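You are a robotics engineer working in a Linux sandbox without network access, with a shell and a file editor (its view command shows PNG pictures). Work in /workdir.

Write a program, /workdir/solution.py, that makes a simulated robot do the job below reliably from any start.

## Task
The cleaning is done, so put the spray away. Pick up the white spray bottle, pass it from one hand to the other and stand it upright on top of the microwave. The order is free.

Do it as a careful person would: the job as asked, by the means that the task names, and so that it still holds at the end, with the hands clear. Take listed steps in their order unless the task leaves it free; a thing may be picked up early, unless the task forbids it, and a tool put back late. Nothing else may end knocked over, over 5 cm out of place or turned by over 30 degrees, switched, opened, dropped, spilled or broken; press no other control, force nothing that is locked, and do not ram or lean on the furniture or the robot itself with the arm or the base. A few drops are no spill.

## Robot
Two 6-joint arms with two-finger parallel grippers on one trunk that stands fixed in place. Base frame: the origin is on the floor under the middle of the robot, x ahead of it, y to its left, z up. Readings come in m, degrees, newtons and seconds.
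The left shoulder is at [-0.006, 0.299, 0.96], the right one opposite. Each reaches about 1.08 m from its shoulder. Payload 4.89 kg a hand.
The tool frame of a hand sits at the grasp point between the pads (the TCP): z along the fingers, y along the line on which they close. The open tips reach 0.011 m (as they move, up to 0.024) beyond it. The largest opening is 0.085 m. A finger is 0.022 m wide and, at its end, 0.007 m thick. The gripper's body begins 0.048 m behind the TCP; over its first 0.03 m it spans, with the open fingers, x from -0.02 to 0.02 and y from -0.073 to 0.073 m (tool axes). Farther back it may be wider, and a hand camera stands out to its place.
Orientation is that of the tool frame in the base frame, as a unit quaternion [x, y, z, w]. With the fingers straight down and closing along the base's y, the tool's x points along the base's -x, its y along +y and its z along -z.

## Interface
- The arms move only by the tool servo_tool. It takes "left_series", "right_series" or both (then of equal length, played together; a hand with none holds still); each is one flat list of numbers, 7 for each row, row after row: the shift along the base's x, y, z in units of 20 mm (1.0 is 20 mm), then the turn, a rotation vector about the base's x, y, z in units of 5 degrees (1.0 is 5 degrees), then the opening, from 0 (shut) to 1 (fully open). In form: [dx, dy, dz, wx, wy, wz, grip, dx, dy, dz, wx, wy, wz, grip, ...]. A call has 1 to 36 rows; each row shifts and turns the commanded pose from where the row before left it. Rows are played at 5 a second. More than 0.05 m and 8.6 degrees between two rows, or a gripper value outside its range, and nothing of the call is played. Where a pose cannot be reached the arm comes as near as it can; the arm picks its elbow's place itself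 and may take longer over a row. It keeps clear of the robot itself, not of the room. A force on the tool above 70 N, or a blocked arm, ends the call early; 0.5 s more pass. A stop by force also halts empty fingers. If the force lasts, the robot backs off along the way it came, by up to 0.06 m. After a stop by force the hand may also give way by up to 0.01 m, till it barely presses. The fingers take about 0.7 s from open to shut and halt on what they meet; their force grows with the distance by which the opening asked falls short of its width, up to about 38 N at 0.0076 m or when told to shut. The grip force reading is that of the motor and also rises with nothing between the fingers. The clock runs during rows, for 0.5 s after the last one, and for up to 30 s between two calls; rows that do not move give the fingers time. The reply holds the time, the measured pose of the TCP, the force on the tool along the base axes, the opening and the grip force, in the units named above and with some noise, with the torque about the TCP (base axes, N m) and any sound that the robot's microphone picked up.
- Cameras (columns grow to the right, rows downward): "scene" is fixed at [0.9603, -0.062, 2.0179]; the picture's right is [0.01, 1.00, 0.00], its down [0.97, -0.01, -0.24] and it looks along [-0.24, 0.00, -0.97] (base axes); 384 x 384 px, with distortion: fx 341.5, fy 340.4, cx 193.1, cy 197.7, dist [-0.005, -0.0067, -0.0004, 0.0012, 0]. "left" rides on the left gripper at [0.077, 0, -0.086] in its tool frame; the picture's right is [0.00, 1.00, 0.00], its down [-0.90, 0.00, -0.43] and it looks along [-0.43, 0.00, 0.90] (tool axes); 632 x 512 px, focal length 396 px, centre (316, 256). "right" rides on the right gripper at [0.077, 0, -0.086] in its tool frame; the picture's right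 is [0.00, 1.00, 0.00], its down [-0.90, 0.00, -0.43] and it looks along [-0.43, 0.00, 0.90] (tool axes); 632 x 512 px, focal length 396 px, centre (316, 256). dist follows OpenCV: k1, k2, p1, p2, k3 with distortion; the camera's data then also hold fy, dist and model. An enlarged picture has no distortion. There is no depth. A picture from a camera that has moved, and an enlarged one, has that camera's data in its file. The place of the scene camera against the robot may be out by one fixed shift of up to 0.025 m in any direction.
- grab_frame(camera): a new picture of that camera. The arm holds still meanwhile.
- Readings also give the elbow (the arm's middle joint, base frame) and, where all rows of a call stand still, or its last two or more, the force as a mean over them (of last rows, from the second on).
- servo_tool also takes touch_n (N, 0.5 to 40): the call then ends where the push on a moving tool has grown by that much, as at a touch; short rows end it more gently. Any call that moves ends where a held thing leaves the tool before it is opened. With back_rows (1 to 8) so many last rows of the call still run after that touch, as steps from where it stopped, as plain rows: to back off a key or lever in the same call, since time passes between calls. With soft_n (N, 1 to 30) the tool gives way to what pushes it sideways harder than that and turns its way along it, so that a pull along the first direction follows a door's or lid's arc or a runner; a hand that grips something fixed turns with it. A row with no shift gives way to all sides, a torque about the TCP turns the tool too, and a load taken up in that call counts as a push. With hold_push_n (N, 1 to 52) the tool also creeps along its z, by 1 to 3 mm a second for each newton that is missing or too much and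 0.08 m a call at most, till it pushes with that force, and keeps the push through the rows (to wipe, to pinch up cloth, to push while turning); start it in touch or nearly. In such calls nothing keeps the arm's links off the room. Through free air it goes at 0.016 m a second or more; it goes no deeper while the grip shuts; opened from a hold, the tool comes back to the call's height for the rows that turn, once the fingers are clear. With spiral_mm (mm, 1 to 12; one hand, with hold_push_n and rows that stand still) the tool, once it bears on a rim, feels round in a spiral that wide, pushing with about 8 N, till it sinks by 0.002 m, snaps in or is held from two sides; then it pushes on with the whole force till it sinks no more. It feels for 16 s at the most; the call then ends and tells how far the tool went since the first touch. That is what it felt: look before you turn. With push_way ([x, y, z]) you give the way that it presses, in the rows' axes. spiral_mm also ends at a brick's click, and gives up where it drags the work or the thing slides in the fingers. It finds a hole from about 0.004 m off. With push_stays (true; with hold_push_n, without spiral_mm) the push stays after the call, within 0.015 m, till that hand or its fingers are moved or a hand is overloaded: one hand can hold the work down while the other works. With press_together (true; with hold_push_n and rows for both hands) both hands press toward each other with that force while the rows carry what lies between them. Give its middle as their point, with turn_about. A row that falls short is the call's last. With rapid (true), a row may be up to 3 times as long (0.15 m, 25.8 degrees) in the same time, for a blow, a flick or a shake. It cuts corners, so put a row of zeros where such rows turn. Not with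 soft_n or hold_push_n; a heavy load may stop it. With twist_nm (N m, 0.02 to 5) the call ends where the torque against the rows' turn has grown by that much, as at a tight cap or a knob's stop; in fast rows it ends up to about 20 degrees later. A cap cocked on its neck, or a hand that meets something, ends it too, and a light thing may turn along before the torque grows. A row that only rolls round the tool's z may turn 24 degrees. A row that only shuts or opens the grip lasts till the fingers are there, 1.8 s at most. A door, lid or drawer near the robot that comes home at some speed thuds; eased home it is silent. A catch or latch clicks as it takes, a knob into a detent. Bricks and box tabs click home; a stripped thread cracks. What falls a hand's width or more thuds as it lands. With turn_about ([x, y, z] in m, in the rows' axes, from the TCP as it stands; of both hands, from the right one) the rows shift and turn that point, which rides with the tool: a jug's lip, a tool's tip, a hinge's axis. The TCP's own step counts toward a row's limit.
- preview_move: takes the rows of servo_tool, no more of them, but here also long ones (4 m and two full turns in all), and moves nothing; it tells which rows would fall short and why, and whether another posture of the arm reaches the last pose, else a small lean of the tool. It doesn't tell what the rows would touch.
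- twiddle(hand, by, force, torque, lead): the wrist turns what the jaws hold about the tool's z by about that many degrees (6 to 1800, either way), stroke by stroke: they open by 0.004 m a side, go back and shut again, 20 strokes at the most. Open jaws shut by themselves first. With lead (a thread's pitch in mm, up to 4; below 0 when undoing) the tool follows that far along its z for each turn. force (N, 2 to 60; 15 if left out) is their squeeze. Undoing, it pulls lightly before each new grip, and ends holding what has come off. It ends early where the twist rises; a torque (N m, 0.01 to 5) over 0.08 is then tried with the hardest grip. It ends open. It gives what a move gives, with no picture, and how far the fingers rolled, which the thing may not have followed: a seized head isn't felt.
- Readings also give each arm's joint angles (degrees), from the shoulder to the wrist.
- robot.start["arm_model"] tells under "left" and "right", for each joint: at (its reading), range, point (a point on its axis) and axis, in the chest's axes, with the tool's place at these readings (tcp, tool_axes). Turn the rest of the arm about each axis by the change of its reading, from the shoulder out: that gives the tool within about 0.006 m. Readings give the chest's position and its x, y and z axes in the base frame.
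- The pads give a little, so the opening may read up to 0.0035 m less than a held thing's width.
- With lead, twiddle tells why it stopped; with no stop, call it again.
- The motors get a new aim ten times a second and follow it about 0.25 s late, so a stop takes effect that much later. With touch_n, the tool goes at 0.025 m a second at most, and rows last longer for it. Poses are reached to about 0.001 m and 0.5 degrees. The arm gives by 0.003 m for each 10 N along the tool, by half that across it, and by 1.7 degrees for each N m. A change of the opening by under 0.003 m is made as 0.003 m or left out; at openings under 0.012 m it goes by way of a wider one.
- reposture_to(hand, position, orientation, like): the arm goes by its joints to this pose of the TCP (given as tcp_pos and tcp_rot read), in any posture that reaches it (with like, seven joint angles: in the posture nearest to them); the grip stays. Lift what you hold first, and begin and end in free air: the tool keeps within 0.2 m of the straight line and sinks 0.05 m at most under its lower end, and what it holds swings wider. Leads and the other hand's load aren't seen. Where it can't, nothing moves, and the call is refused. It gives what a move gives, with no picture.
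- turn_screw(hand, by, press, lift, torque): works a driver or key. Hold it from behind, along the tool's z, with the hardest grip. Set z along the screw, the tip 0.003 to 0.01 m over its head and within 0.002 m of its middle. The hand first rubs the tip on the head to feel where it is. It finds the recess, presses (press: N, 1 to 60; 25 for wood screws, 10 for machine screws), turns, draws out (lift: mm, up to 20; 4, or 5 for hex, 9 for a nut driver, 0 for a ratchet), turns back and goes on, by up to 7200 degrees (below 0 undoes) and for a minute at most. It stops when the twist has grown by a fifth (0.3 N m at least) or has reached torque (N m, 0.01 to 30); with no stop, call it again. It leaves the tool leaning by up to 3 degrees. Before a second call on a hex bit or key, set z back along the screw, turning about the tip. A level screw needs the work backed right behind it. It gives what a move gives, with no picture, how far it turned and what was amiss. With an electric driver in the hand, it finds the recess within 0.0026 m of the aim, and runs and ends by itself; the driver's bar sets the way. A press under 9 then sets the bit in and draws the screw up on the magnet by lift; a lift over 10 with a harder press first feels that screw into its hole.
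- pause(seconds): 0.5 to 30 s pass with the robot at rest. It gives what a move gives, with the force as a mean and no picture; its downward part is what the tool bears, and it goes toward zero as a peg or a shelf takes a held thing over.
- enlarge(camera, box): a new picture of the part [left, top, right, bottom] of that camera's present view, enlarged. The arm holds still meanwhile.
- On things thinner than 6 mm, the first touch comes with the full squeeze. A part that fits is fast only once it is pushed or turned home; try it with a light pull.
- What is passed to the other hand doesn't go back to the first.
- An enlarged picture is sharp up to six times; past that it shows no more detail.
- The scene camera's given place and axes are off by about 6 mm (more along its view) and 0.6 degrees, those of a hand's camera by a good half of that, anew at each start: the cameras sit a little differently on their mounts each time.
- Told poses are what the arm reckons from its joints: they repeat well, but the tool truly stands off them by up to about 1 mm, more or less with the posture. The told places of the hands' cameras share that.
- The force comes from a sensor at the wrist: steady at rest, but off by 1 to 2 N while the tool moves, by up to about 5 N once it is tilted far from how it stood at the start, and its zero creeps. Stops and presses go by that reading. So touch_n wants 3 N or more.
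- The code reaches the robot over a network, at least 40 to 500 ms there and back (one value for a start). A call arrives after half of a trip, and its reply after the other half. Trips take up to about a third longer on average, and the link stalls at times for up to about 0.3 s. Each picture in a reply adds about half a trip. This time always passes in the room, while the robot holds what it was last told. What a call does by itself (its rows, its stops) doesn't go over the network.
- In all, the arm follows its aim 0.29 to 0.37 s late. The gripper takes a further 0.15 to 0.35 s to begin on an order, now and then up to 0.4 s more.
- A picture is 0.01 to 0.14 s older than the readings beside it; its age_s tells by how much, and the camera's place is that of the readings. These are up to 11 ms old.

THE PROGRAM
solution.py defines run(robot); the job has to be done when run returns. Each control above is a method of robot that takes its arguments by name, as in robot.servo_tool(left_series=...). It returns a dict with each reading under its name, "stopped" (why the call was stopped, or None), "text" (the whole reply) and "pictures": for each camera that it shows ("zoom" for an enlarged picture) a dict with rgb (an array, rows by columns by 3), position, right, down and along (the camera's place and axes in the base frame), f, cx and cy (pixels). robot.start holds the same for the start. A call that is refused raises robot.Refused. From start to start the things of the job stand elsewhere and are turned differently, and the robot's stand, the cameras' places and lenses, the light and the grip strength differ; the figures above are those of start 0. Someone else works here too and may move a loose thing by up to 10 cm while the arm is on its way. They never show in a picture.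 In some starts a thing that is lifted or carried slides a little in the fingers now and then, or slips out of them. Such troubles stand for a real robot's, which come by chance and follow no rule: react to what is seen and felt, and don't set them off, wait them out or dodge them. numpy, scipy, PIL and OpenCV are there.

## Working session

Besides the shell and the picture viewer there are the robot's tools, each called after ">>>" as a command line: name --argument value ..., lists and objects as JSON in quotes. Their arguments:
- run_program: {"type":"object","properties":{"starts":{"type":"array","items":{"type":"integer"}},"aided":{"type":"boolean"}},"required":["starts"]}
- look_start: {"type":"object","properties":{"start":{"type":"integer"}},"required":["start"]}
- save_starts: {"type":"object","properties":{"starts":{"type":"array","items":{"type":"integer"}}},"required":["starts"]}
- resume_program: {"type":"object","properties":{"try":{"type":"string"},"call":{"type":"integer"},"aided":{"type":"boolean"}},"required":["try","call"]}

Start 0 reads:
clock: 0.0
left_tcp_pos: [0.3759, 0.0964, 1.2737]
left_tcp_rot: [-0.001, 1.0, 0.0, -0.002]
left_contact_force: [0.0, 0.0, 0.0]
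left_wrist_torque: [0.0, 0.0, 0.0]
left_opening: 0.0853
left_finger_force: 0.0
left_joint angles: [28.4, -4.9, 0.0, 75.1, 70.1, 89.9, 28.5]
left_elbow: [0.0249, 0.4311, 1.383]
right_tcp_pos: [0.4546, -0.3274, 1.2749]
right_tcp_rot: [-0.001, 1.0, 0.0, 0.002]
right_contact_force: [0.0, 0.0, 0.0]
right_wrist_torque: [0.0, 0.0, 0.0]
right_opening: 0.0853
right_finger_force: 0.2
right_joint angles: [-6.1, -11.5, 0.0, 80.5, 69.2, 90.0, -6.2]
right_elbow: [-0.0228, -0.404, 1.3769]
chest position: [-0.0002, 0.0, 0.9601]
chest axes: [[1.0, 0.0004, 0.0], [-0.0004, 1.0, 0.0], [0.0, 0.0, 1.0]]
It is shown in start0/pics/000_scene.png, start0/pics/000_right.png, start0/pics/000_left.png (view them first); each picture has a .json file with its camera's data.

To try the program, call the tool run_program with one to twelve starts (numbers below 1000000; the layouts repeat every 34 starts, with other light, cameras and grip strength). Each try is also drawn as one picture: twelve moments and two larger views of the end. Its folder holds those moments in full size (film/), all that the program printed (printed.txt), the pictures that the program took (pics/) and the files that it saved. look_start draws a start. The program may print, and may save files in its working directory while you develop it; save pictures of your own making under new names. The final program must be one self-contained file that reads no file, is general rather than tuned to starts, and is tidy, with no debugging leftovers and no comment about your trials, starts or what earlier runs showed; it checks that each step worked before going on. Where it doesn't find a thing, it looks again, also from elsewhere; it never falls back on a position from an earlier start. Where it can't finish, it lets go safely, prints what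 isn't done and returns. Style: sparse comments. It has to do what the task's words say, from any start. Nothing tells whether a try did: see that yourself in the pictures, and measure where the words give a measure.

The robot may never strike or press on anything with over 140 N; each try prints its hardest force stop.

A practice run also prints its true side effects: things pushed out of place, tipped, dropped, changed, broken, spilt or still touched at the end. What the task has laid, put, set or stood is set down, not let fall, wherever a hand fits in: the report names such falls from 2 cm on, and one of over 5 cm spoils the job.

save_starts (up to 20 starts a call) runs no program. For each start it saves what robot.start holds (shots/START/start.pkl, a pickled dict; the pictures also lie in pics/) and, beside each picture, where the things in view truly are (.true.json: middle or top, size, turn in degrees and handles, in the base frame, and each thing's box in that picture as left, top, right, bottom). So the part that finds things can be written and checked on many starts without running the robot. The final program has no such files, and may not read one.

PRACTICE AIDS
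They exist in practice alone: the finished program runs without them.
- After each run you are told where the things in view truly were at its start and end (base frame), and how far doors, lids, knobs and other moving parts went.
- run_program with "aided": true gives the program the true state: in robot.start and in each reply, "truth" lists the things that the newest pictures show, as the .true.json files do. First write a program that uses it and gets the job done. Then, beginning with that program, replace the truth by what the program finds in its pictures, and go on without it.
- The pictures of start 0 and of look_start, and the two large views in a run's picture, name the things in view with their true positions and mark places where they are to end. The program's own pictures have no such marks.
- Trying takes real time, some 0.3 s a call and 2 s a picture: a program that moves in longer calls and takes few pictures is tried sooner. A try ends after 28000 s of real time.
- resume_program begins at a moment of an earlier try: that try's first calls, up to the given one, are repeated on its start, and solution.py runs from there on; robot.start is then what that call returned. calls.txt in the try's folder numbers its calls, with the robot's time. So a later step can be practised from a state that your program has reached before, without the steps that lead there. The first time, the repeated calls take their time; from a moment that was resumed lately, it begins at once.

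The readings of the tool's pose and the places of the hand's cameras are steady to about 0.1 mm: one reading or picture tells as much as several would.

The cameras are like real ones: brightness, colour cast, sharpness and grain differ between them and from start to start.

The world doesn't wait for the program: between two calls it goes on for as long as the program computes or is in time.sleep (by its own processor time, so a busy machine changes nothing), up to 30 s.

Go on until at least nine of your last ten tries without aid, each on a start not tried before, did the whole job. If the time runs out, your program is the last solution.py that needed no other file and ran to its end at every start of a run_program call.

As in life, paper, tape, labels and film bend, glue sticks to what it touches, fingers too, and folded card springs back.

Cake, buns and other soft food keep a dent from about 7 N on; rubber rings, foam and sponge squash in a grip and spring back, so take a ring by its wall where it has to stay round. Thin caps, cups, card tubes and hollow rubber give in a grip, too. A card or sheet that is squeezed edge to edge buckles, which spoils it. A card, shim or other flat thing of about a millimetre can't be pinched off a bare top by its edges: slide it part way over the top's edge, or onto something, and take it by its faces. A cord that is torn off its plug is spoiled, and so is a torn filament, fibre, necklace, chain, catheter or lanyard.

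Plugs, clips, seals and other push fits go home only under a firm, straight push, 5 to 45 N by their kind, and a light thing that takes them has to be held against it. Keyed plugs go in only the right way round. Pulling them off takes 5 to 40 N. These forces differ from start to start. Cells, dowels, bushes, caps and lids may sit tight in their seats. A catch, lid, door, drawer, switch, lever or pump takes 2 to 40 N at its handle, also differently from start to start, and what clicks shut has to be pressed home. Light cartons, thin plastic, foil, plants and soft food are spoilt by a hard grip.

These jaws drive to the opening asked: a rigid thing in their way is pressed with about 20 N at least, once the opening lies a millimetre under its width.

```bash
cd /workdir; ls -laR . | head -50; cat start0/pics/*.json; nproc; python3 -c "import cv2, scipy, numpy; print(cv2.__version__, scipy.__version__, numpy.__version__)"; pip list 2>/dev/null
```

```text
.:
total 16
drwxr-xr-x  4 agent agent 4096 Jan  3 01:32 .
drwxr-xr-x 22 root  root  4096 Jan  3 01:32 ..
drwxr-xr-x  2 agent agent 4096 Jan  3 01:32 pics
drwxr-xr-x  3 agent agent 4096 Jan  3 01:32 start0

./pics:
total 8
drwxr-xr-x 2 agent agent 4096 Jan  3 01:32 .
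drwxr-xr-x 4 agent agent 4096 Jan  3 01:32 ..

./start0:
total 12
drwxr-xr-x 3 agent agent 4096 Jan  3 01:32 .
drwxr-xr-x 4 agent agent 4096 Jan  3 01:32 ..
drwxr-xr-x 2 agent agent 4096 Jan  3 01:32 pics

./start0/pics:
total 1072
drwxr-xr-x 2 agent agent   4096 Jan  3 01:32 .
drwxr-xr-x 3 agent agent   4096 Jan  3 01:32 ..
-rw-r--r-- 1 agent agent    194 Jan  1  1970 000_left.json
-rw-r--r-- 1 agent agent 425475 Jan  1  1970 000_left.png
-rw-r--r-- 1 agent agent    196 Jan  1  1970 000_right.json
-rw-r--r-- 1 agent agent 444574 Jan  1  1970 000_right.png
-rw-r--r-- 1 agent agent    273 Jan  1  1970 000_scene.json
-rw-r--r-- 1 agent agent 204578 Jan  1  1970 000_scene.png
{"position": [0.2991, 0.0958, 1.36], "right": [-0.0015, 1.0, -0.0014], "down": [0.9039, 0.002, 0.4279], "along": [0.4279, -0.0007, -0.9039], "f": 396.1, "cx": 316.0, "cy": 256.0, "age_s": 0.067}{"position": [0.3765, -0.3296, 1.3608], "right": [-0.001, 1.0, -0.0014], "down": [0.9013, 0.0016, 0.4331], "along": [0.4331, -0.0008, -0.9013], "f": 396.1, "cx": 316.0, "cy": 256.0, "age_s": 0.09}{"position": [0.9603, -0.062, 2.0179], "right": [0.0063, 1.0, 0.0], "down": [0.9706, -0.0061, -0.2405], "along": [-0.2405, 0.0015, -0.9706], "f": 341.5, "cx": 193.1, "cy": 197.7, "fy": 340.4, "dist": [-0.005, -0.0067, -0.0004, 0.0012, 0], "model": "radial", "age_s": 0.075}2
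4.12.0 1.16.1 2.3.5
```

View /workdir/start0/pics/000_scene.png

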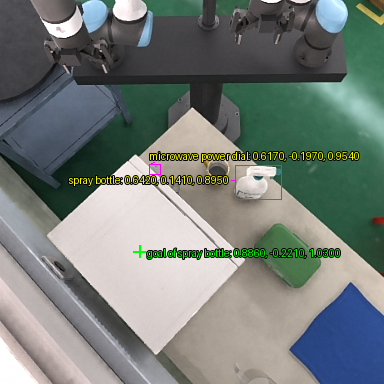

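View /workdir/start0/pics/000_right.png

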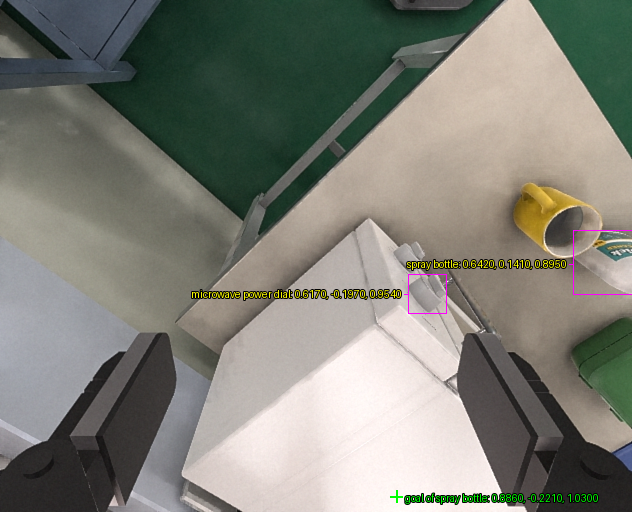

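View /workdir/start0/pics/000_left.png

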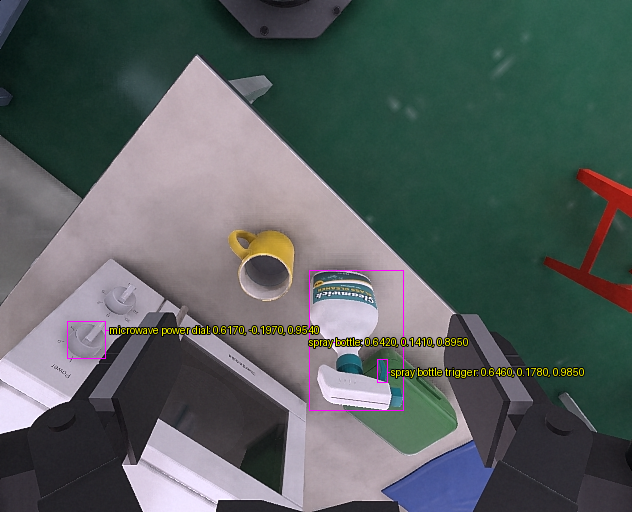

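>>> save_starts --starts '[0,1,2,3,4,5,6,7,8,9,10,11,12,13,14,15,16,17,18,19]'

```text
shots/0: start.pkl, pics/000_scene.true.json, pics/000_right.true.json, pics/000_left.true.json
shots/1: start.pkl, pics/000_scene.true.json, pics/000_right.true.json, pics/000_left.true.json
shots/2: start.pkl, pics/000_scene.true.json, pics/000_right.true.json, pics/000_left.true.json
shots/3: start.pkl, pics/000_scene.true.json, pics/000_right.true.json, pics/000_left.true.json
shots/4: start.pkl, pics/000_scene.true.json, pics/000_right.true.json, pics/000_left.true.json
shots/5: start.pkl, pics/000_scene.true.json, pics/000_right.true.json, pics/000_left.true.json
shots/6: start.pkl, pics/000_scene.true.json, pics/000_right.true.json, pics/000_left.true.json
shots/7: start.pkl, pics/000_scene.true.json, pics/000_right.true.json, pics/000_left.true.json
shots/8: start.pkl, pics/000_scene.true.json, pics/000_right.true.json, pics/000_left.true.json
shots/9: start.pkl, pics/000_scene.true.json, pics/000_right.true.json, pics/000_left.true.json
shots/10: start.pkl, pics/000_scene.true.json, pics/000_right.true.json, pics/000_left.true.json
shots/11: start.pkl, pics/000_scene.true.json, pics/000_right.true.json, pics/000_left.true.json
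shots/12: start.pkl, pics/000_scene.true.json, pics/000_right.true.json, pics/000_left.true.json
shots/13: start.pkl, pics/000_scene.true.json, pics/000_right.true.json, pics/000_left.true.json
shots/14: start.pkl, pics/000_scene.true.json, pics/000_right.true.json, pics/000_left.true.json
shots/15: start.pkl, pics/000_scene.true.json, pics/000_right.true.json, pics/000_left.true.json
shots/16: start.pkl, pics/000_scene.true.json, pics/000_right.true.json, pics/000_left.true.json
shots/17: start.pkl, pics/000_scene.true.json, pics/000_right.true.json, pics/000_left.true.json
shots/18: start.pkl, pics/000_scene.true.json, pics/000_right.true.json, pics/000_left.true.json
shots/19: start.pkl, pics/000_scene.true.json, pics/000_right.true.json, pics/000_left.true.json
```

```bash
cd /workdir; ls -R shots/0; for f in shots/0/pics/*.true.json; do echo $f; cat $f; echo; done; python3 -c "
import pickle
s=pickle.load(open('shots/0/start.pkl','rb'))
for k,v in s.items():
    if k=='pictures':
        for c,p in v.items(): print(c,{a:(b if a!='rgb' else b.shape) for a,b in p.items()})
    else: print(k,v)
"
```

```text
shots/0:
pics
start.pkl

shots/0/pics:
000_left.json
000_left.png
000_left.true.json
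000_right.json
000_right.png
000_right.true.json
000_scene.json
000_scene.png
000_scene.true.json
shots/0/pics/000_left.true.json
{"time_s": 0.0, "things": [{"name": "spray bottle", "centre": [0.642, 0.141, 0.895], "size": [0.111, 0.058, 0.27], "yaw": -96.0, "tilt": 0, "foot_top_z": [0.76, 1.03], "box": [309, 270, 403, 410]}, {"name": "microwave top", "top": [0.886, -0.221, 1.03], "size": [0.44, 0.305], "yaw": -135.0}, {"name": "microwave power dial", "centre": [0.617, -0.197, 0.954], "handles": [[0.617, -0.197, 0.954]], "moves": "turns", "axis": [0.71, -0.71, 0.0], "pivot": [0.626, -0.207, 0.954], "now": 180.0, "shut_open": [0.0, 180.0], "box": [67, 321, 105, 358]}, {"name": "spray bottle trigger", "centre": [0.646, 0.178, 0.985], "handles": [[0.647, 0.185, 0.98]], "moves": "turns", "axis": [-0.99, 0.1, 0.0], "pivot": [0.646, 0.174, 1.008], "now": -0.0, "shut_open": [0.0, 20.0], "box": [377, 359, 387, 382]}]}
shots/0/pics/000_right.true.json
{"time_s": 0.0, "things": [{"name": "spray bottle", "centre": [0.642, 0.141, 0.895], "size": [0.111, 0.058, 0.27], "yaw": -96.0, "tilt": 0, "foot_top_z": [0.76, 1.03], "box": [573, 230, 632, 294]}, {"name": "microwave top", "top": [0.886, -0.221, 1.03], "size": [0.44, 0.305], "yaw": -135.0}, {"name": "microwave power dial", "centre": [0.617, -0.197, 0.954], "handles": [[0.617, -0.197, 0.954]], "moves": "turns", "axis": [0.71, -0.71, 0.0], "pivot": [0.626, -0.207, 0.954], "now": 180.0, "shut_open": [0.0, 180.0], "box": [408, 274, 446, 313]}, {"name": "spray bottle trigger", "centre": [0.646, 0.178, 0.985], "handles": [[0.647, 0.185, 0.98]], "moves": "turns", "axis": [-0.99, 0.1, 0.0], "pivot": [0.646, 0.174, 1.008], "now": -0.0, "shut_open": [0.0, 20.0]}]}
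shots/0/pics/000_scene.true.json
{"time_s": 0.0, "things": [{"name": "spray bottle", "centre": [0.642, 0.141, 0.895], "size": [0.111, 0.058, 0.27], "yaw": -96.0, "tilt": 0, "foot_top_z": [0.76, 1.03], "box": [235, 165, 281, 199]}, {"name": "microwave top", "top": [0.886, -0.221, 1.03], "size": [0.44, 0.305], "yaw": -135.0}, {"name": "microwave power dial", "centre": [0.617, -0.197, 0.954], "handles": [[0.617, -0.197, 0.954]], "moves": "turns", "axis": [0.71, -0.71, 0.0], "pivot": [0.626, -0.207, 0.954], "now": 180.0, "shut_open": [0.0, 180.0], "box": [149, 164, 160, 174]}, {"name": "spray bottle trigger", "centre": [0.646, 0.178, 0.985], "handles": [[0.647, 0.185, 0.98]], "moves": "turns", "axis": [-0.99, 0.1, 0.0], "pivot": [0.646, 0.174, 1.008], "now": -0.0, "shut_open": [0.0, 20.0]}]}
stopped None
text clock: 0.0
left_tcp_pos: [0.3759, 0.0964, 1.2737]
left_tcp_rot: [-0.001, 1.0, 0.0, -0.002]
left_contact_force: [0.0, 0.0, 0.0]
left_wrist_torque: [0.0, 0.0, 0.0]
left_opening: 0.0853
left_finger_force: 0.0
left_joint angles: [28.4, -4.9, 0.0, 75.1, 70.1, 89.9, 28.5]
left_elbow: [0.0249, 0.4311, 1.383]
right_tcp_pos: [0.4546, -0.3274, 1.2749]
right_tcp_rot: [-0.001, 1.0, 0.0, 0.002]
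right_contact_force: [0.0, 0.0, 0.0]
right_wrist_torque: [0.0, 0.0, 0.0]
right_opening: 0.0853
right_finger_force: 0.2
right_joint angles: [-6.1, -11.5, 0.0, 80.5, 69.2, 90.0, -6.2]
right_elbow: [-0.0228, -0.404, 1.3769]
chest position: [-0.0002, 0.0, 0.9601]
chest axes: [[1.0, 0.0004, 0.0], [-0.0004, 1.0, 0.0], [0.0, 0.0, 1.0]]
clock 0.0
left_tcp_pos [0.3759, 0.0964, 1.2737]
left_tcp_rot [-0.001, 1.0, 0.0, -0.002]
left_contact_force [0.0, 0.0, 0.0]
left_wrist_torque [0.0, 0.0, 0.0]
left_opening 0.0853
left_finger_force 0.0
left_joint angles [28.4, -4.9, 0.0, 75.1, 70.1, 89.9, 28.5]
left_elbow [0.0249, 0.4311, 1.383]
right_tcp_pos [0.4546, -0.3274, 1.2749]
right_tcp_rot [-0.001, 1.0, 0.0, 0.002]
right_contact_force [0.0, 0.0, 0.0]
right_wrist_torque [0.0, 0.0, 0.0]
right_opening 0.0853
right_finger_force 0.2
right_joint angles [-6.1, -11.5, 0.0, 80.5, 69.2, 90.0, -6.2]
right_elbow [-0.0228, -0.404, 1.3769]
chest position [-0.0002, 0.0, 0.9601]
chest axes [[1.0, 0.0004, 0.0], [-0.0004, 1.0, 0.0], [0.0, 0.0, 1.0]]
scene {'position': array([ 0.9603, -0.062 ,  2.0179]), 'right': array([0.0063, 1.    , 0.    ]), 'down': array([ 0.9706, -0.0061, -0.2405]), 'along': array([-0.2405,  0.0015, -0.9706]), 'f': 341.5, 'cx': 193.1, 'cy': 197.7, 'fy': 340.4, 'dist': array([-0.005 , -0.0067, -0.0004,  0.0012,  0.    ]), 'model': 'radial', 'age_s': 0.075, 'rgb': (384, 384, 3)}
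right {'position': array([ 0.3765, -0.3296,  1.3608]), 'right': array([-0.001 ,  1.    , -0.0014]), 'down': array([0.9013, 0.0016, 0.4331]), 'along': array([ 4.331e-01, -8.000e-04, -9.013e-01]), 'f': 396.1, 'cx': 316.0, 'cy': 256.0, 'age_s': 0.09, 'rgb': (512, 632, 3)}
left {'position': array([0.2991, 0.0958, 1.36  ]), 'right': array([-0.0015,  1.    , -0.0014]), 'down': array([0.9039, 0.002 , 0.4279]), 'along': array([ 4.279e-01, -7.000e-04, -9.039e-01]), 'f': 396.1, 'cx': 316.0, 'cy': 256.0, 'age_s': 0.067, 'rgb': (512, 632, 3)}
arm_model {'left': {'at': [28.43, -4.89, 0.0, 75.1, 70.05, 89.92, 28.54], 'range': [[-170.0, 170.0], [-95.0, 112.0], [0.0, 0.0], [2.0, 164.0], [-66.0, 273.0], [-170.0, 170.0], [-175.0, 175.0]], 'point': [[0.06, 0.42, 0.0], [-0.0057, 0.2986, 0.0], [-0.0057, 0.2986, 0.0], [0.0248, 0.4311, 0.4235], [0.3491, 0.2555, 0.5562], [0.2887, 0.1438, 0.5562], [0.3763, 0.0962, 0.4559]], 'axis': [[0.0, 0.0, -1.0], [0.4761, 0.8794, 0.0], [0.0, 0.0, 0.0], [0.4761, 0.8794, 0.0], [-0.4761, -0.8794, 0.0], [0.8794, -0.4761, -0.0027], [0.003, -0.0001, 1.0]], 'slides': [False, False, False, False, False, False, False], 'tcp': [0.3759, 0.0962, 0.3139], 'tool_axes': [[-1.0, -0.0018, 0.003], [-0.0018, 1.0, 0.0001], [-0.003, 0.0001, -1.0]]}, 'right': {'at': [-6.14, -11.46, 0.0, 80.49, 69.21, 89.97, -6.23], 'range': [[-170.0, 170.0], [-95.0, 112.0], [0.0, 0.0], [2.0, 164.0], [-66.0, 273.0], [-170.0, 170.0], [-175.0, 175.0]], 'point': [[0.06, -0.42, 0.0], [0.0748, -0.2828, 0.0], [0.0748, -0.2828, 0.0], [-0.0232, -0.404, 0.4165], [0.3407, -0.4432, 0.5568], [0.3543, -0.3169, 0.5568], [0.4541, -0.3276, 0.4571]], 'axis': [[0.0, 0.0, 1.0], [0.107, 0.9943, 0.0], [0.0, 0.0, 0.0], [0.107, 0.9943, 0.0], [-0.107, -0.9943, 0.0], [-0.9943, 0.107, -0.0031], [0.0031, 0.0001, -1.0]], 'slides':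 [False, False, False, False, False, False, False], 'tcp': [0.4545, -0.3276, 0.3151], 'tool_axes': [[-1.0, -0.0015, -0.0031], [-0.0015, 1.0, 0.0001], [0.0031, 0.0001, -1.0]]}}
```

>>> save_starts --starts '[20,21,22,23,24,25,26,27,28,29,30,31,32,33,34,35,36,37,38,39]'

```text
shots/20: start.pkl, pics/000_scene.true.json, pics/000_right.true.json, pics/000_left.true.json
shots/21: start.pkl, pics/000_scene.true.json, pics/000_right.true.json, pics/000_left.true.json
shots/22: start.pkl, pics/000_scene.true.json, pics/000_right.true.json, pics/000_left.true.json
shots/23: start.pkl, pics/000_scene.true.json, pics/000_right.true.json, pics/000_left.true.json
shots/24: start.pkl, pics/000_scene.true.json, pics/000_right.true.json, pics/000_left.true.json
shots/25: start.pkl, pics/000_scene.true.json, pics/000_right.true.json, pics/000_left.true.json
shots/26: start.pkl, pics/000_scene.true.json, pics/000_right.true.json, pics/000_left.true.json
shots/27: start.pkl, pics/000_scene.true.json, pics/000_right.true.json, pics/000_left.true.json
shots/28: start.pkl, pics/000_scene.true.json, pics/000_right.true.json, pics/000_left.true.json
shots/29: start.pkl, pics/000_scene.true.json, pics/000_right.true.json, pics/000_left.true.json
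shots/30: start.pkl, pics/000_scene.true.json, pics/000_right.true.json, pics/000_left.true.json
shots/31: start.pkl, pics/000_scene.true.json, pics/000_right.true.json, pics/000_left.true.json
shots/32: start.pkl, pics/000_scene.true.json, pics/000_right.true.json, pics/000_left.true.json
shots/33: start.pkl, pics/000_scene.true.json, pics/000_right.true.json, pics/000_left.true.json
shots/34: start.pkl, pics/000_scene.true.json, pics/000_right.true.json, pics/000_left.true.json
shots/35: start.pkl, pics/000_scene.true.json, pics/000_right.true.json, pics/000_left.true.json
shots/36: start.pkl, pics/000_scene.true.json, pics/000_right.true.json, pics/000_left.true.json
shots/37: start.pkl, pics/000_scene.true.json, pics/000_right.true.json, pics/000_left.true.json
shots/38: start.pkl, pics/000_scene.true.json, pics/000_right.true.json, pics/000_left.true.json
shots/39: start.pkl, pics/000_scene.true.json, pics/000_right.true.json, pics/000_left.true.json
```

```bash
cd /workdir; mkdir -p dev; cat > dev/tab.py <<'E'
import pickle,json,glob,os,numpy as np
for i in sorted(int(d) for d in os.listdir('shots')):
    s=pickle.load(open(f'shots/{i}/start.pkl','rb'))
    T={}
    for c in ['scene','left','right']:
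        for t in json.load(open(f'shots/{i}/pics/000_{c}.true.json'))['things']:
            T.setdefault(t['name'],t)
    b=T.get('spray bottle');m=T.get('microwave top');tr=T.get('spray bottle trigger')
    print(i,'B',b and (b['centre'],b['size'],b['yaw'],b['tilt'],b['foot_top_z']),'M',m and (m['top'],m['size'],m['yaw']),'cam',s['pictures']['scene']['position'].round(2),s['left_tcp_pos'],s['right_tcp_pos'],s['chest position'][2], [k for k in T if k not in('spray bottle','microwave top','spray bottle trigger','microwave power dial')])
E
python3 dev/tab.py
python3 -c "
import cv2,numpy as np
for k in range(2):
    ims=[cv2.imread(f'shots/{i}/pics/000_scene.png') for i in range(k*20,k*20+20)]
    print([i.shape for i in ims])
    ims=[cv2.putText(cv2.resize(im,(384,384)),str(k*20+j),(5,20),0,0.7,(0,255,255),2) for j,im in enumerate(ims)]
    cv2.imwrite(f'dev/m{k}.png',np.vstack([np.hstack(ims[r*5:r*5+5]) for r in range(4)]))
"
```

```text
0 B ([0.642, 0.141, 0.895], [0.111, 0.058, 0.27], -96.0, 0, [0.76, 1.03]) M ([0.886, -0.221, 1.03], [0.44, 0.305], -135.0) cam [ 0.96 -0.06  2.02] [0.3759, 0.0964, 1.2737] [0.4546, -0.3274, 1.2749] 0.9601 []
1 B ([0.701, 0.289, 0.895], [0.111, 0.058, 0.27], 125.0, 0, [0.76, 1.03]) M ([0.85, -0.186, 1.03], [0.44, 0.305], -135.0) cam [ 0.87 -0.1   2.02] [0.3807, 0.0752, 1.2749] [0.4004, -0.2545, 1.2748] 0.9601 []
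2 B ([0.719, 0.142, 0.895], [0.111, 0.058, 0.27], -166.0, 0, [0.76, 1.03]) M ([0.85, -0.256, 1.03], [0.44, 0.305], -135.0) cam [ 0.9  -0.15  2.01] [0.3868, 0.0303, 1.3331] [0.3599, -0.3086, 1.3153] 0.96 []
3 B ([0.706, 0.233, 0.895], [0.111, 0.058, 0.27], -32.0, 0, [0.76, 1.03]) M ([0.886, -0.221, 1.03], [0.44, 0.305], -135.0) cam [ 0.67 -0.36  2.01] [0.387, 0.0289, 1.2748] [0.4598, -0.3207, 1.2753] 0.96 []
4 B ([0.778, 0.158, 0.895], [0.111, 0.058, 0.27], 66.0, 0, [0.76, 1.03]) M ([0.85, -0.186, 1.03], [0.44, 0.305], -135.0) cam [ 0.89 -0.25  2.  ] [0.3801, 0.0788, 1.3376] [0.3714, -0.2952, 1.3635] 0.96 []
5 B ([0.464, 0.148, 0.895], [0.111, 0.058, 0.27], 47.0, 0, [0.76, 1.03]) M ([0.815, -0.221, 1.03], [0.44, 0.305], -135.0) cam [ 0.65 -0.39  2.  ] [0.3864, 0.0338, 1.2752] [0.3951, -0.2624, 1.2748] 0.9599 ['microwave timer dial']
6 B ([0.834, 0.275, 0.895], [0.111, 0.058, 0.27], -124.0, 0, [0.76, 1.03]) M ([0.815, -0.221, 1.03], [0.44, 0.305], -135.0) cam [0.94 0.04 1.99] [0.3796, 0.0815, 1.2748] [0.3262, -0.2096, 1.3204] 0.9601 []
7 B ([0.664, 0.12, 0.895], [0.111, 0.058, 0.27], 37.0, 0, [0.76, 1.03]) M ([0.815, -0.221, 1.03], [0.44, 0.305], -135.0) cam [ 0.68 -0.08  2.04] [0.3777, 0.0857, 1.3077] [0.3722, -0.2944, 1.3592] 0.96 []
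8 B ([0.635, 0.247, 0.895], [0.111, 0.058, 0.27], 136.0, 0, [0.76, 1.03]) M ([0.85, -0.186, 1.03], [0.44, 0.305], -135.0) cam [0.85 0.18 1.97] [0.3795, 0.0812, 1.2755] [0.4052, -0.2465, 1.2748] 0.96 []
9 B ([0.548, 0.199, 0.895], [0.111, 0.058, 0.27], -82.0, 0, [0.76, 1.03]) M ([0.815, -0.221, 1.03], [0.44, 0.305], -135.0) cam [ 0.65 -0.41  2.  ] [0.3845, 0.0522, 1.2748] [0.3194, -0.2199, 1.3549] 0.9601 []
10 B ([0.714, 0.283, 0.895], [0.111, 0.058, 0.27], -67.0, 0, [0.76, 1.03]) M ([0.85, -0.185, 1.03], [0.44, 0.305], -135.0) cam [ 0.96 -0.08  1.99] [0.3802, 0.0783, 1.2747] [0.3276, -0.2082, 1.348] 0.96 []
11 B ([0.735, 0.1, 0.895], [0.111, 0.058, 0.27], -113.0, 0, [0.76, 1.03]) M ([0.815, -0.221, 1.03], [0.44, 0.305], -135.0) cam [ 0.81 -0.05  1.99] [0.3867, 0.0334, 1.2751] [0.4554, -0.3263, 1.2747] 0.96 ['microwave timer dial']
12 B ([0.69, 0.093, 0.895], [0.111, 0.058, 0.27], 136.0, 0, [0.76, 1.03]) M ([0.85, -0.185, 1.03], [0.44, 0.305], -135.0) cam [ 0.92 -0.2   2.01] [0.3788, 0.0838, 1.2744] [0.3157, -0.2261, 1.348] 0.9599 []
13 B ([0.711, 0.353, 0.895], [0.111, 0.058, 0.27], 25.0, 0, [0.76, 1.03]) M ([0.85, -0.186, 1.03], [0.44, 0.305], -135.0) cam [ 1.04 -0.09  2.  ] [0.3846, 0.0515, 1.275] [0.4122, -0.2343, 1.2745] 0.9599 []
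14 B ([0.43, 0.11, 0.895], [0.111, 0.058, 0.27], 47.0, 0, [0.76, 1.03]) M ([0.815, -0.221, 1.03], [0.44, 0.305], -135.0) cam [ 0.73 -0.16  2.05] [0.3875, 0.0189, 1.2749] [0.369, -0.2978, 1.3457] 0.9601 []
15 B ([0.617, 0.001, 0.895], [0.111, 0.058, 0.27], -54.0, 0, [0.76, 1.03]) M ([0.815, -0.221, 1.03], [0.44, 0.305], -135.0) cam [ 0.73 -0.18  2.02] [0.38, 0.078, 1.2747] [0.446, -0.3392, 1.2742] 0.96 []
16 B ([0.587, 0.236, 0.895], [0.111, 0.058, 0.27], 14.0, 0, [0.76, 1.03]) M ([0.815, -0.221, 1.03], [0.44, 0.305], -135.0) cam [ 0.62 -0.01  2.04] [0.3868, 0.0328, 1.2748] [0.3747, -0.2904, 1.3459] 0.96 []
17 B ([0.536, 0.137, 0.895], [0.111, 0.058, 0.27], 165.0, 0, [0.76, 1.03]) M ([0.85, -0.185, 1.03], [0.44, 0.305], -135.0) cam [ 0.76 -0.17  2.03] [0.3829, 0.0626, 1.3159] [0.4594, -0.3215, 1.2753] 0.96 []
18 B ([0.618, 0.022, 0.895], [0.111, 0.058, 0.27], -46.0, 0, [0.76, 1.03]) M ([0.815, -0.221, 1.03], [0.44, 0.305], -135.0) cam [ 0.9  -0.14  1.99] [0.3879, 0.0254, 1.2749] [0.4619, -0.4217, 1.2745] 0.9602 []
19 B ([0.551, 0.2, 0.895], [0.111, 0.058, 0.27], 155.0, 0, [0.76, 1.03]) M ([0.85, -0.185, 1.03], [0.44, 0.305], -135.0) cam [ 0.74 -0.06  2.05] [0.375, 0.1, 1.2744] [0.4369, -0.3509, 1.2748] 0.96 []
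20 B ([0.648, 0.032, 0.895], [0.111, 0.058, 0.27], -137.0, 0, [0.76, 1.03]) M ([0.815, -0.221, 1.03], [0.44, 0.305], -135.0) cam [ 1.06 -0.06  2.29] [0.387, 0.0219, 1.3367] [0.4503, -0.334, 1.2753] 0.96 ['microwave timer dial']
21 B ([0.665, 0.297, 0.895], [0.111, 0.058, 0.27], 160.0, 0, [0.76, 1.03]) M ([0.85, -0.186, 1.03], [0.44, 0.305], -135.0) cam [ 0.88 -0.4   1.99] [0.3729, 0.1074, 1.2744] [0.3592, -0.3094, 1.3661] 0.9601 []
22 B ([0.874, 0.128, 0.895], [0.111, 0.058, 0.27], -115.0, 0, [0.76, 1.03]) M ([0.921, -0.186, 1.03], [0.44, 0.305], -135.0) cam [ 0.83 -0.18  2.05] [0.3833, 0.0615, 1.2748] [0.3321, -0.2007, 1.306] 0.9601 []
23 B ([0.492, 0.123, 0.895], [0.111, 0.058, 0.27], 42.0, 0, [0.76, 1.03]) M ([0.886, -0.15, 1.03], [0.44, 0.305], -135.0) cam [0.9  0.05 2.02] [0.3744, 0.1022, 1.2748] [0.4108, -0.2371, 1.2751] 0.9601 []
24 B ([0.718, 0.166, 0.895], [0.111, 0.058, 0.27], 140.0, 0, [0.76, 1.03]) M ([0.886, -0.15, 1.03], [0.44, 0.305], -135.0) cam [ 0.84 -0.13  2.06] [0.371, 0.1143, 1.2747] [0.4475, -0.3376, 1.275] 0.9601 []
25 B ([0.518, 0.16, 0.895], [0.111, 0.058, 0.27], -51.0, 0, [0.76, 1.03]) M ([0.85, -0.186, 1.03], [0.44, 0.305], -135.0) cam [ 0.64 -0.26  2.03] [0.3863, 0.0428, 1.2997] [0.397, -0.2599, 1.3038] 0.9601 []
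26 B ([0.801, 0.109, 0.895], [0.111, 0.058, 0.27], 57.0, 0, [0.76, 1.03]) M ([0.85, -0.186, 1.03], [0.44, 0.305], -135.0) cam [ 0.99 -0.17  1.96] [0.383, 0.0617, 1.299] [0.4072, -0.2434, 1.2751] 0.9601 []
27 B ([0.685, 0.261, 0.895], [0.111, 0.058, 0.27], -167.0, 0, [0.76, 1.03]) M ([0.85, -0.185, 1.03], [0.44, 0.305], -135.0) cam [ 0.98 -0.13  1.98] [0.3802, 0.0767, 1.2743] [0.3691, -0.2974, 1.306] 0.9602 []
28 B ([0.683, -0.036, 0.895], [0.111, 0.058, 0.27], 82.0, 0, [0.76, 1.03]) M ([0.85, -0.256, 1.03], [0.44, 0.305], -135.0) cam [ 0.89 -0.21  2.01] [0.3872, 0.0278, 1.3266] [0.3741, -0.2924, 1.3105] 0.9601 []
29 B ([0.706, 0.042, 0.895], [0.111, 0.058, 0.27], 128.0, 0, [0.76, 1.03]) M ([0.815, -0.221, 1.03], [0.44, 0.305], -135.0) cam [ 0.92 -0.26  1.96] [0.3876, 0.0174, 1.3154] [0.3857, -0.2757, 1.3225] 0.9601 []
30 B ([0.72, 0.281, 0.895], [0.111, 0.058, 0.27], -62.0, 0, [0.76, 1.03]) M ([0.85, -0.186, 1.03], [0.44, 0.305], -135.0) cam [ 0.89 -0.12  2.  ] [0.3738, 0.1044, 1.2749] [0.3952, -0.2623, 1.2748] 0.9601 []
31 B ([0.684, 0.231, 0.895], [0.111, 0.058, 0.27], -86.0, 0, [0.76, 1.03]) M ([0.85, -0.186, 1.03], [0.44, 0.305], -135.0) cam [ 0.81 -0.32  2.01] [0.3796, 0.0819, 1.299] [0.3777, -0.2872, 1.344] 0.9602 []
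32 B ([0.774, 0.056, 0.895], [0.111, 0.058, 0.27], -64.0, 0, [0.76, 1.03]) M ([0.85, -0.256, 1.03], [0.44, 0.305], -135.0) cam [ 0.9  -0.28  2.01] [0.383, 0.0624, 1.2749] [0.3815, -0.2823, 1.3064] 0.9599 []
33 B ([0.733, 0.15, 0.895], [0.111, 0.058, 0.27], -60.0, 0, [0.76, 1.03]) M ([0.815, -0.221, 1.03], [0.44, 0.305], -135.0) cam [ 0.7  -0.08  2.04] [0.3792, 0.0834, 1.2749] [0.3426, -0.3275, 1.3364] 0.96 []
34 B ([0.642, 0.141, 0.895], [0.111, 0.058, 0.27], -96.0, 0, [0.76, 1.03]) M ([0.886, -0.221, 1.03], [0.44, 0.305], -135.0) cam [0.87 0.04 2.02] [0.3851, 0.0448, 1.2749] [0.3195, -0.2203, 1.3126] 0.9602 []
35 B ([0.701, 0.29, 0.895], [0.111, 0.058, 0.27], 125.0, 0, [0.76, 1.03]) M ([0.85, -0.185, 1.03], [0.44, 0.305], -135.0) cam [ 0.74 -0.24  2.04] [0.3793, 0.0795, 1.2745] [0.4374, -0.3497, 1.275] 0.96 []
36 B ([0.719, 0.142, 0.895], [0.111, 0.058, 0.27], -166.0, 0, [0.76, 1.03]) M ([0.85, -0.256, 1.03], [0.44, 0.305], -135.0) cam [ 0.64 -0.24  2.02] [0.3861, 0.0401, 1.2746] [0.4561, -0.3259, 1.2747] 0.9601 ['microwave timer dial']
37 B ([0.706, 0.233, 0.895], [0.111, 0.058, 0.27], -32.0, 0, [0.76, 1.03]) M ([0.886, -0.221, 1.03], [0.44, 0.305], -135.0) cam [ 0.64 -0.39  2.  ] [0.3873, 0.0254, 1.3172] [0.3303, -0.2035, 1.3014] 0.9598 []
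38 B ([0.778, 0.158, 0.895], [0.111, 0.058, 0.27], 66.0, 0, [0.76, 1.03]) M ([0.85, -0.186, 1.03], [0.44, 0.305], -135.0) cam [ 0.78 -0.37  1.98] [0.3819, 0.0695, 1.2749] [0.3357, -0.1947, 1.2973] 0.96 []
39 B ([0.464, 0.148, 0.895], [0.111, 0.058, 0.27], 47.0, 0, [0.76, 1.03]) M ([0.815, -0.221, 1.03], [0.44, 0.305], -135.0) cam [0.76 0.3  2.32] [0.3875, 0.0195, 1.3213] [0.3671, -0.3007, 1.3465] 0.9599 []
[(384, 384, 3), (384, 384, 3), (384, 384, 3), (384, 384, 3), (384, 384, 3), (384, 384, 3), (384, 384, 3), (384, 384, 3), (384, 384, 3), (384, 384, 3), (384, 384, 3), (384, 384, 3), (384, 384, 3), (384, 384, 3), (384, 384, 3), (384, 384, 3), (384, 384, 3), (384, 384, 3), (384, 384, 3), (384, 384, 3)]
[(384, 384, 3), (384, 384, 3), (384, 384, 3), (384, 384, 3), (384, 384, 3), (384, 384, 3), (384, 384, 3), (384, 384, 3), (384, 384, 3), (384, 384, 3), (384, 384, 3), (384, 384, 3), (384, 384, 3), (384, 384, 3), (384, 384, 3), (384, 384, 3), (384, 384, 3), (384, 384, 3), (384, 384, 3), (384, 384, 3)]
```

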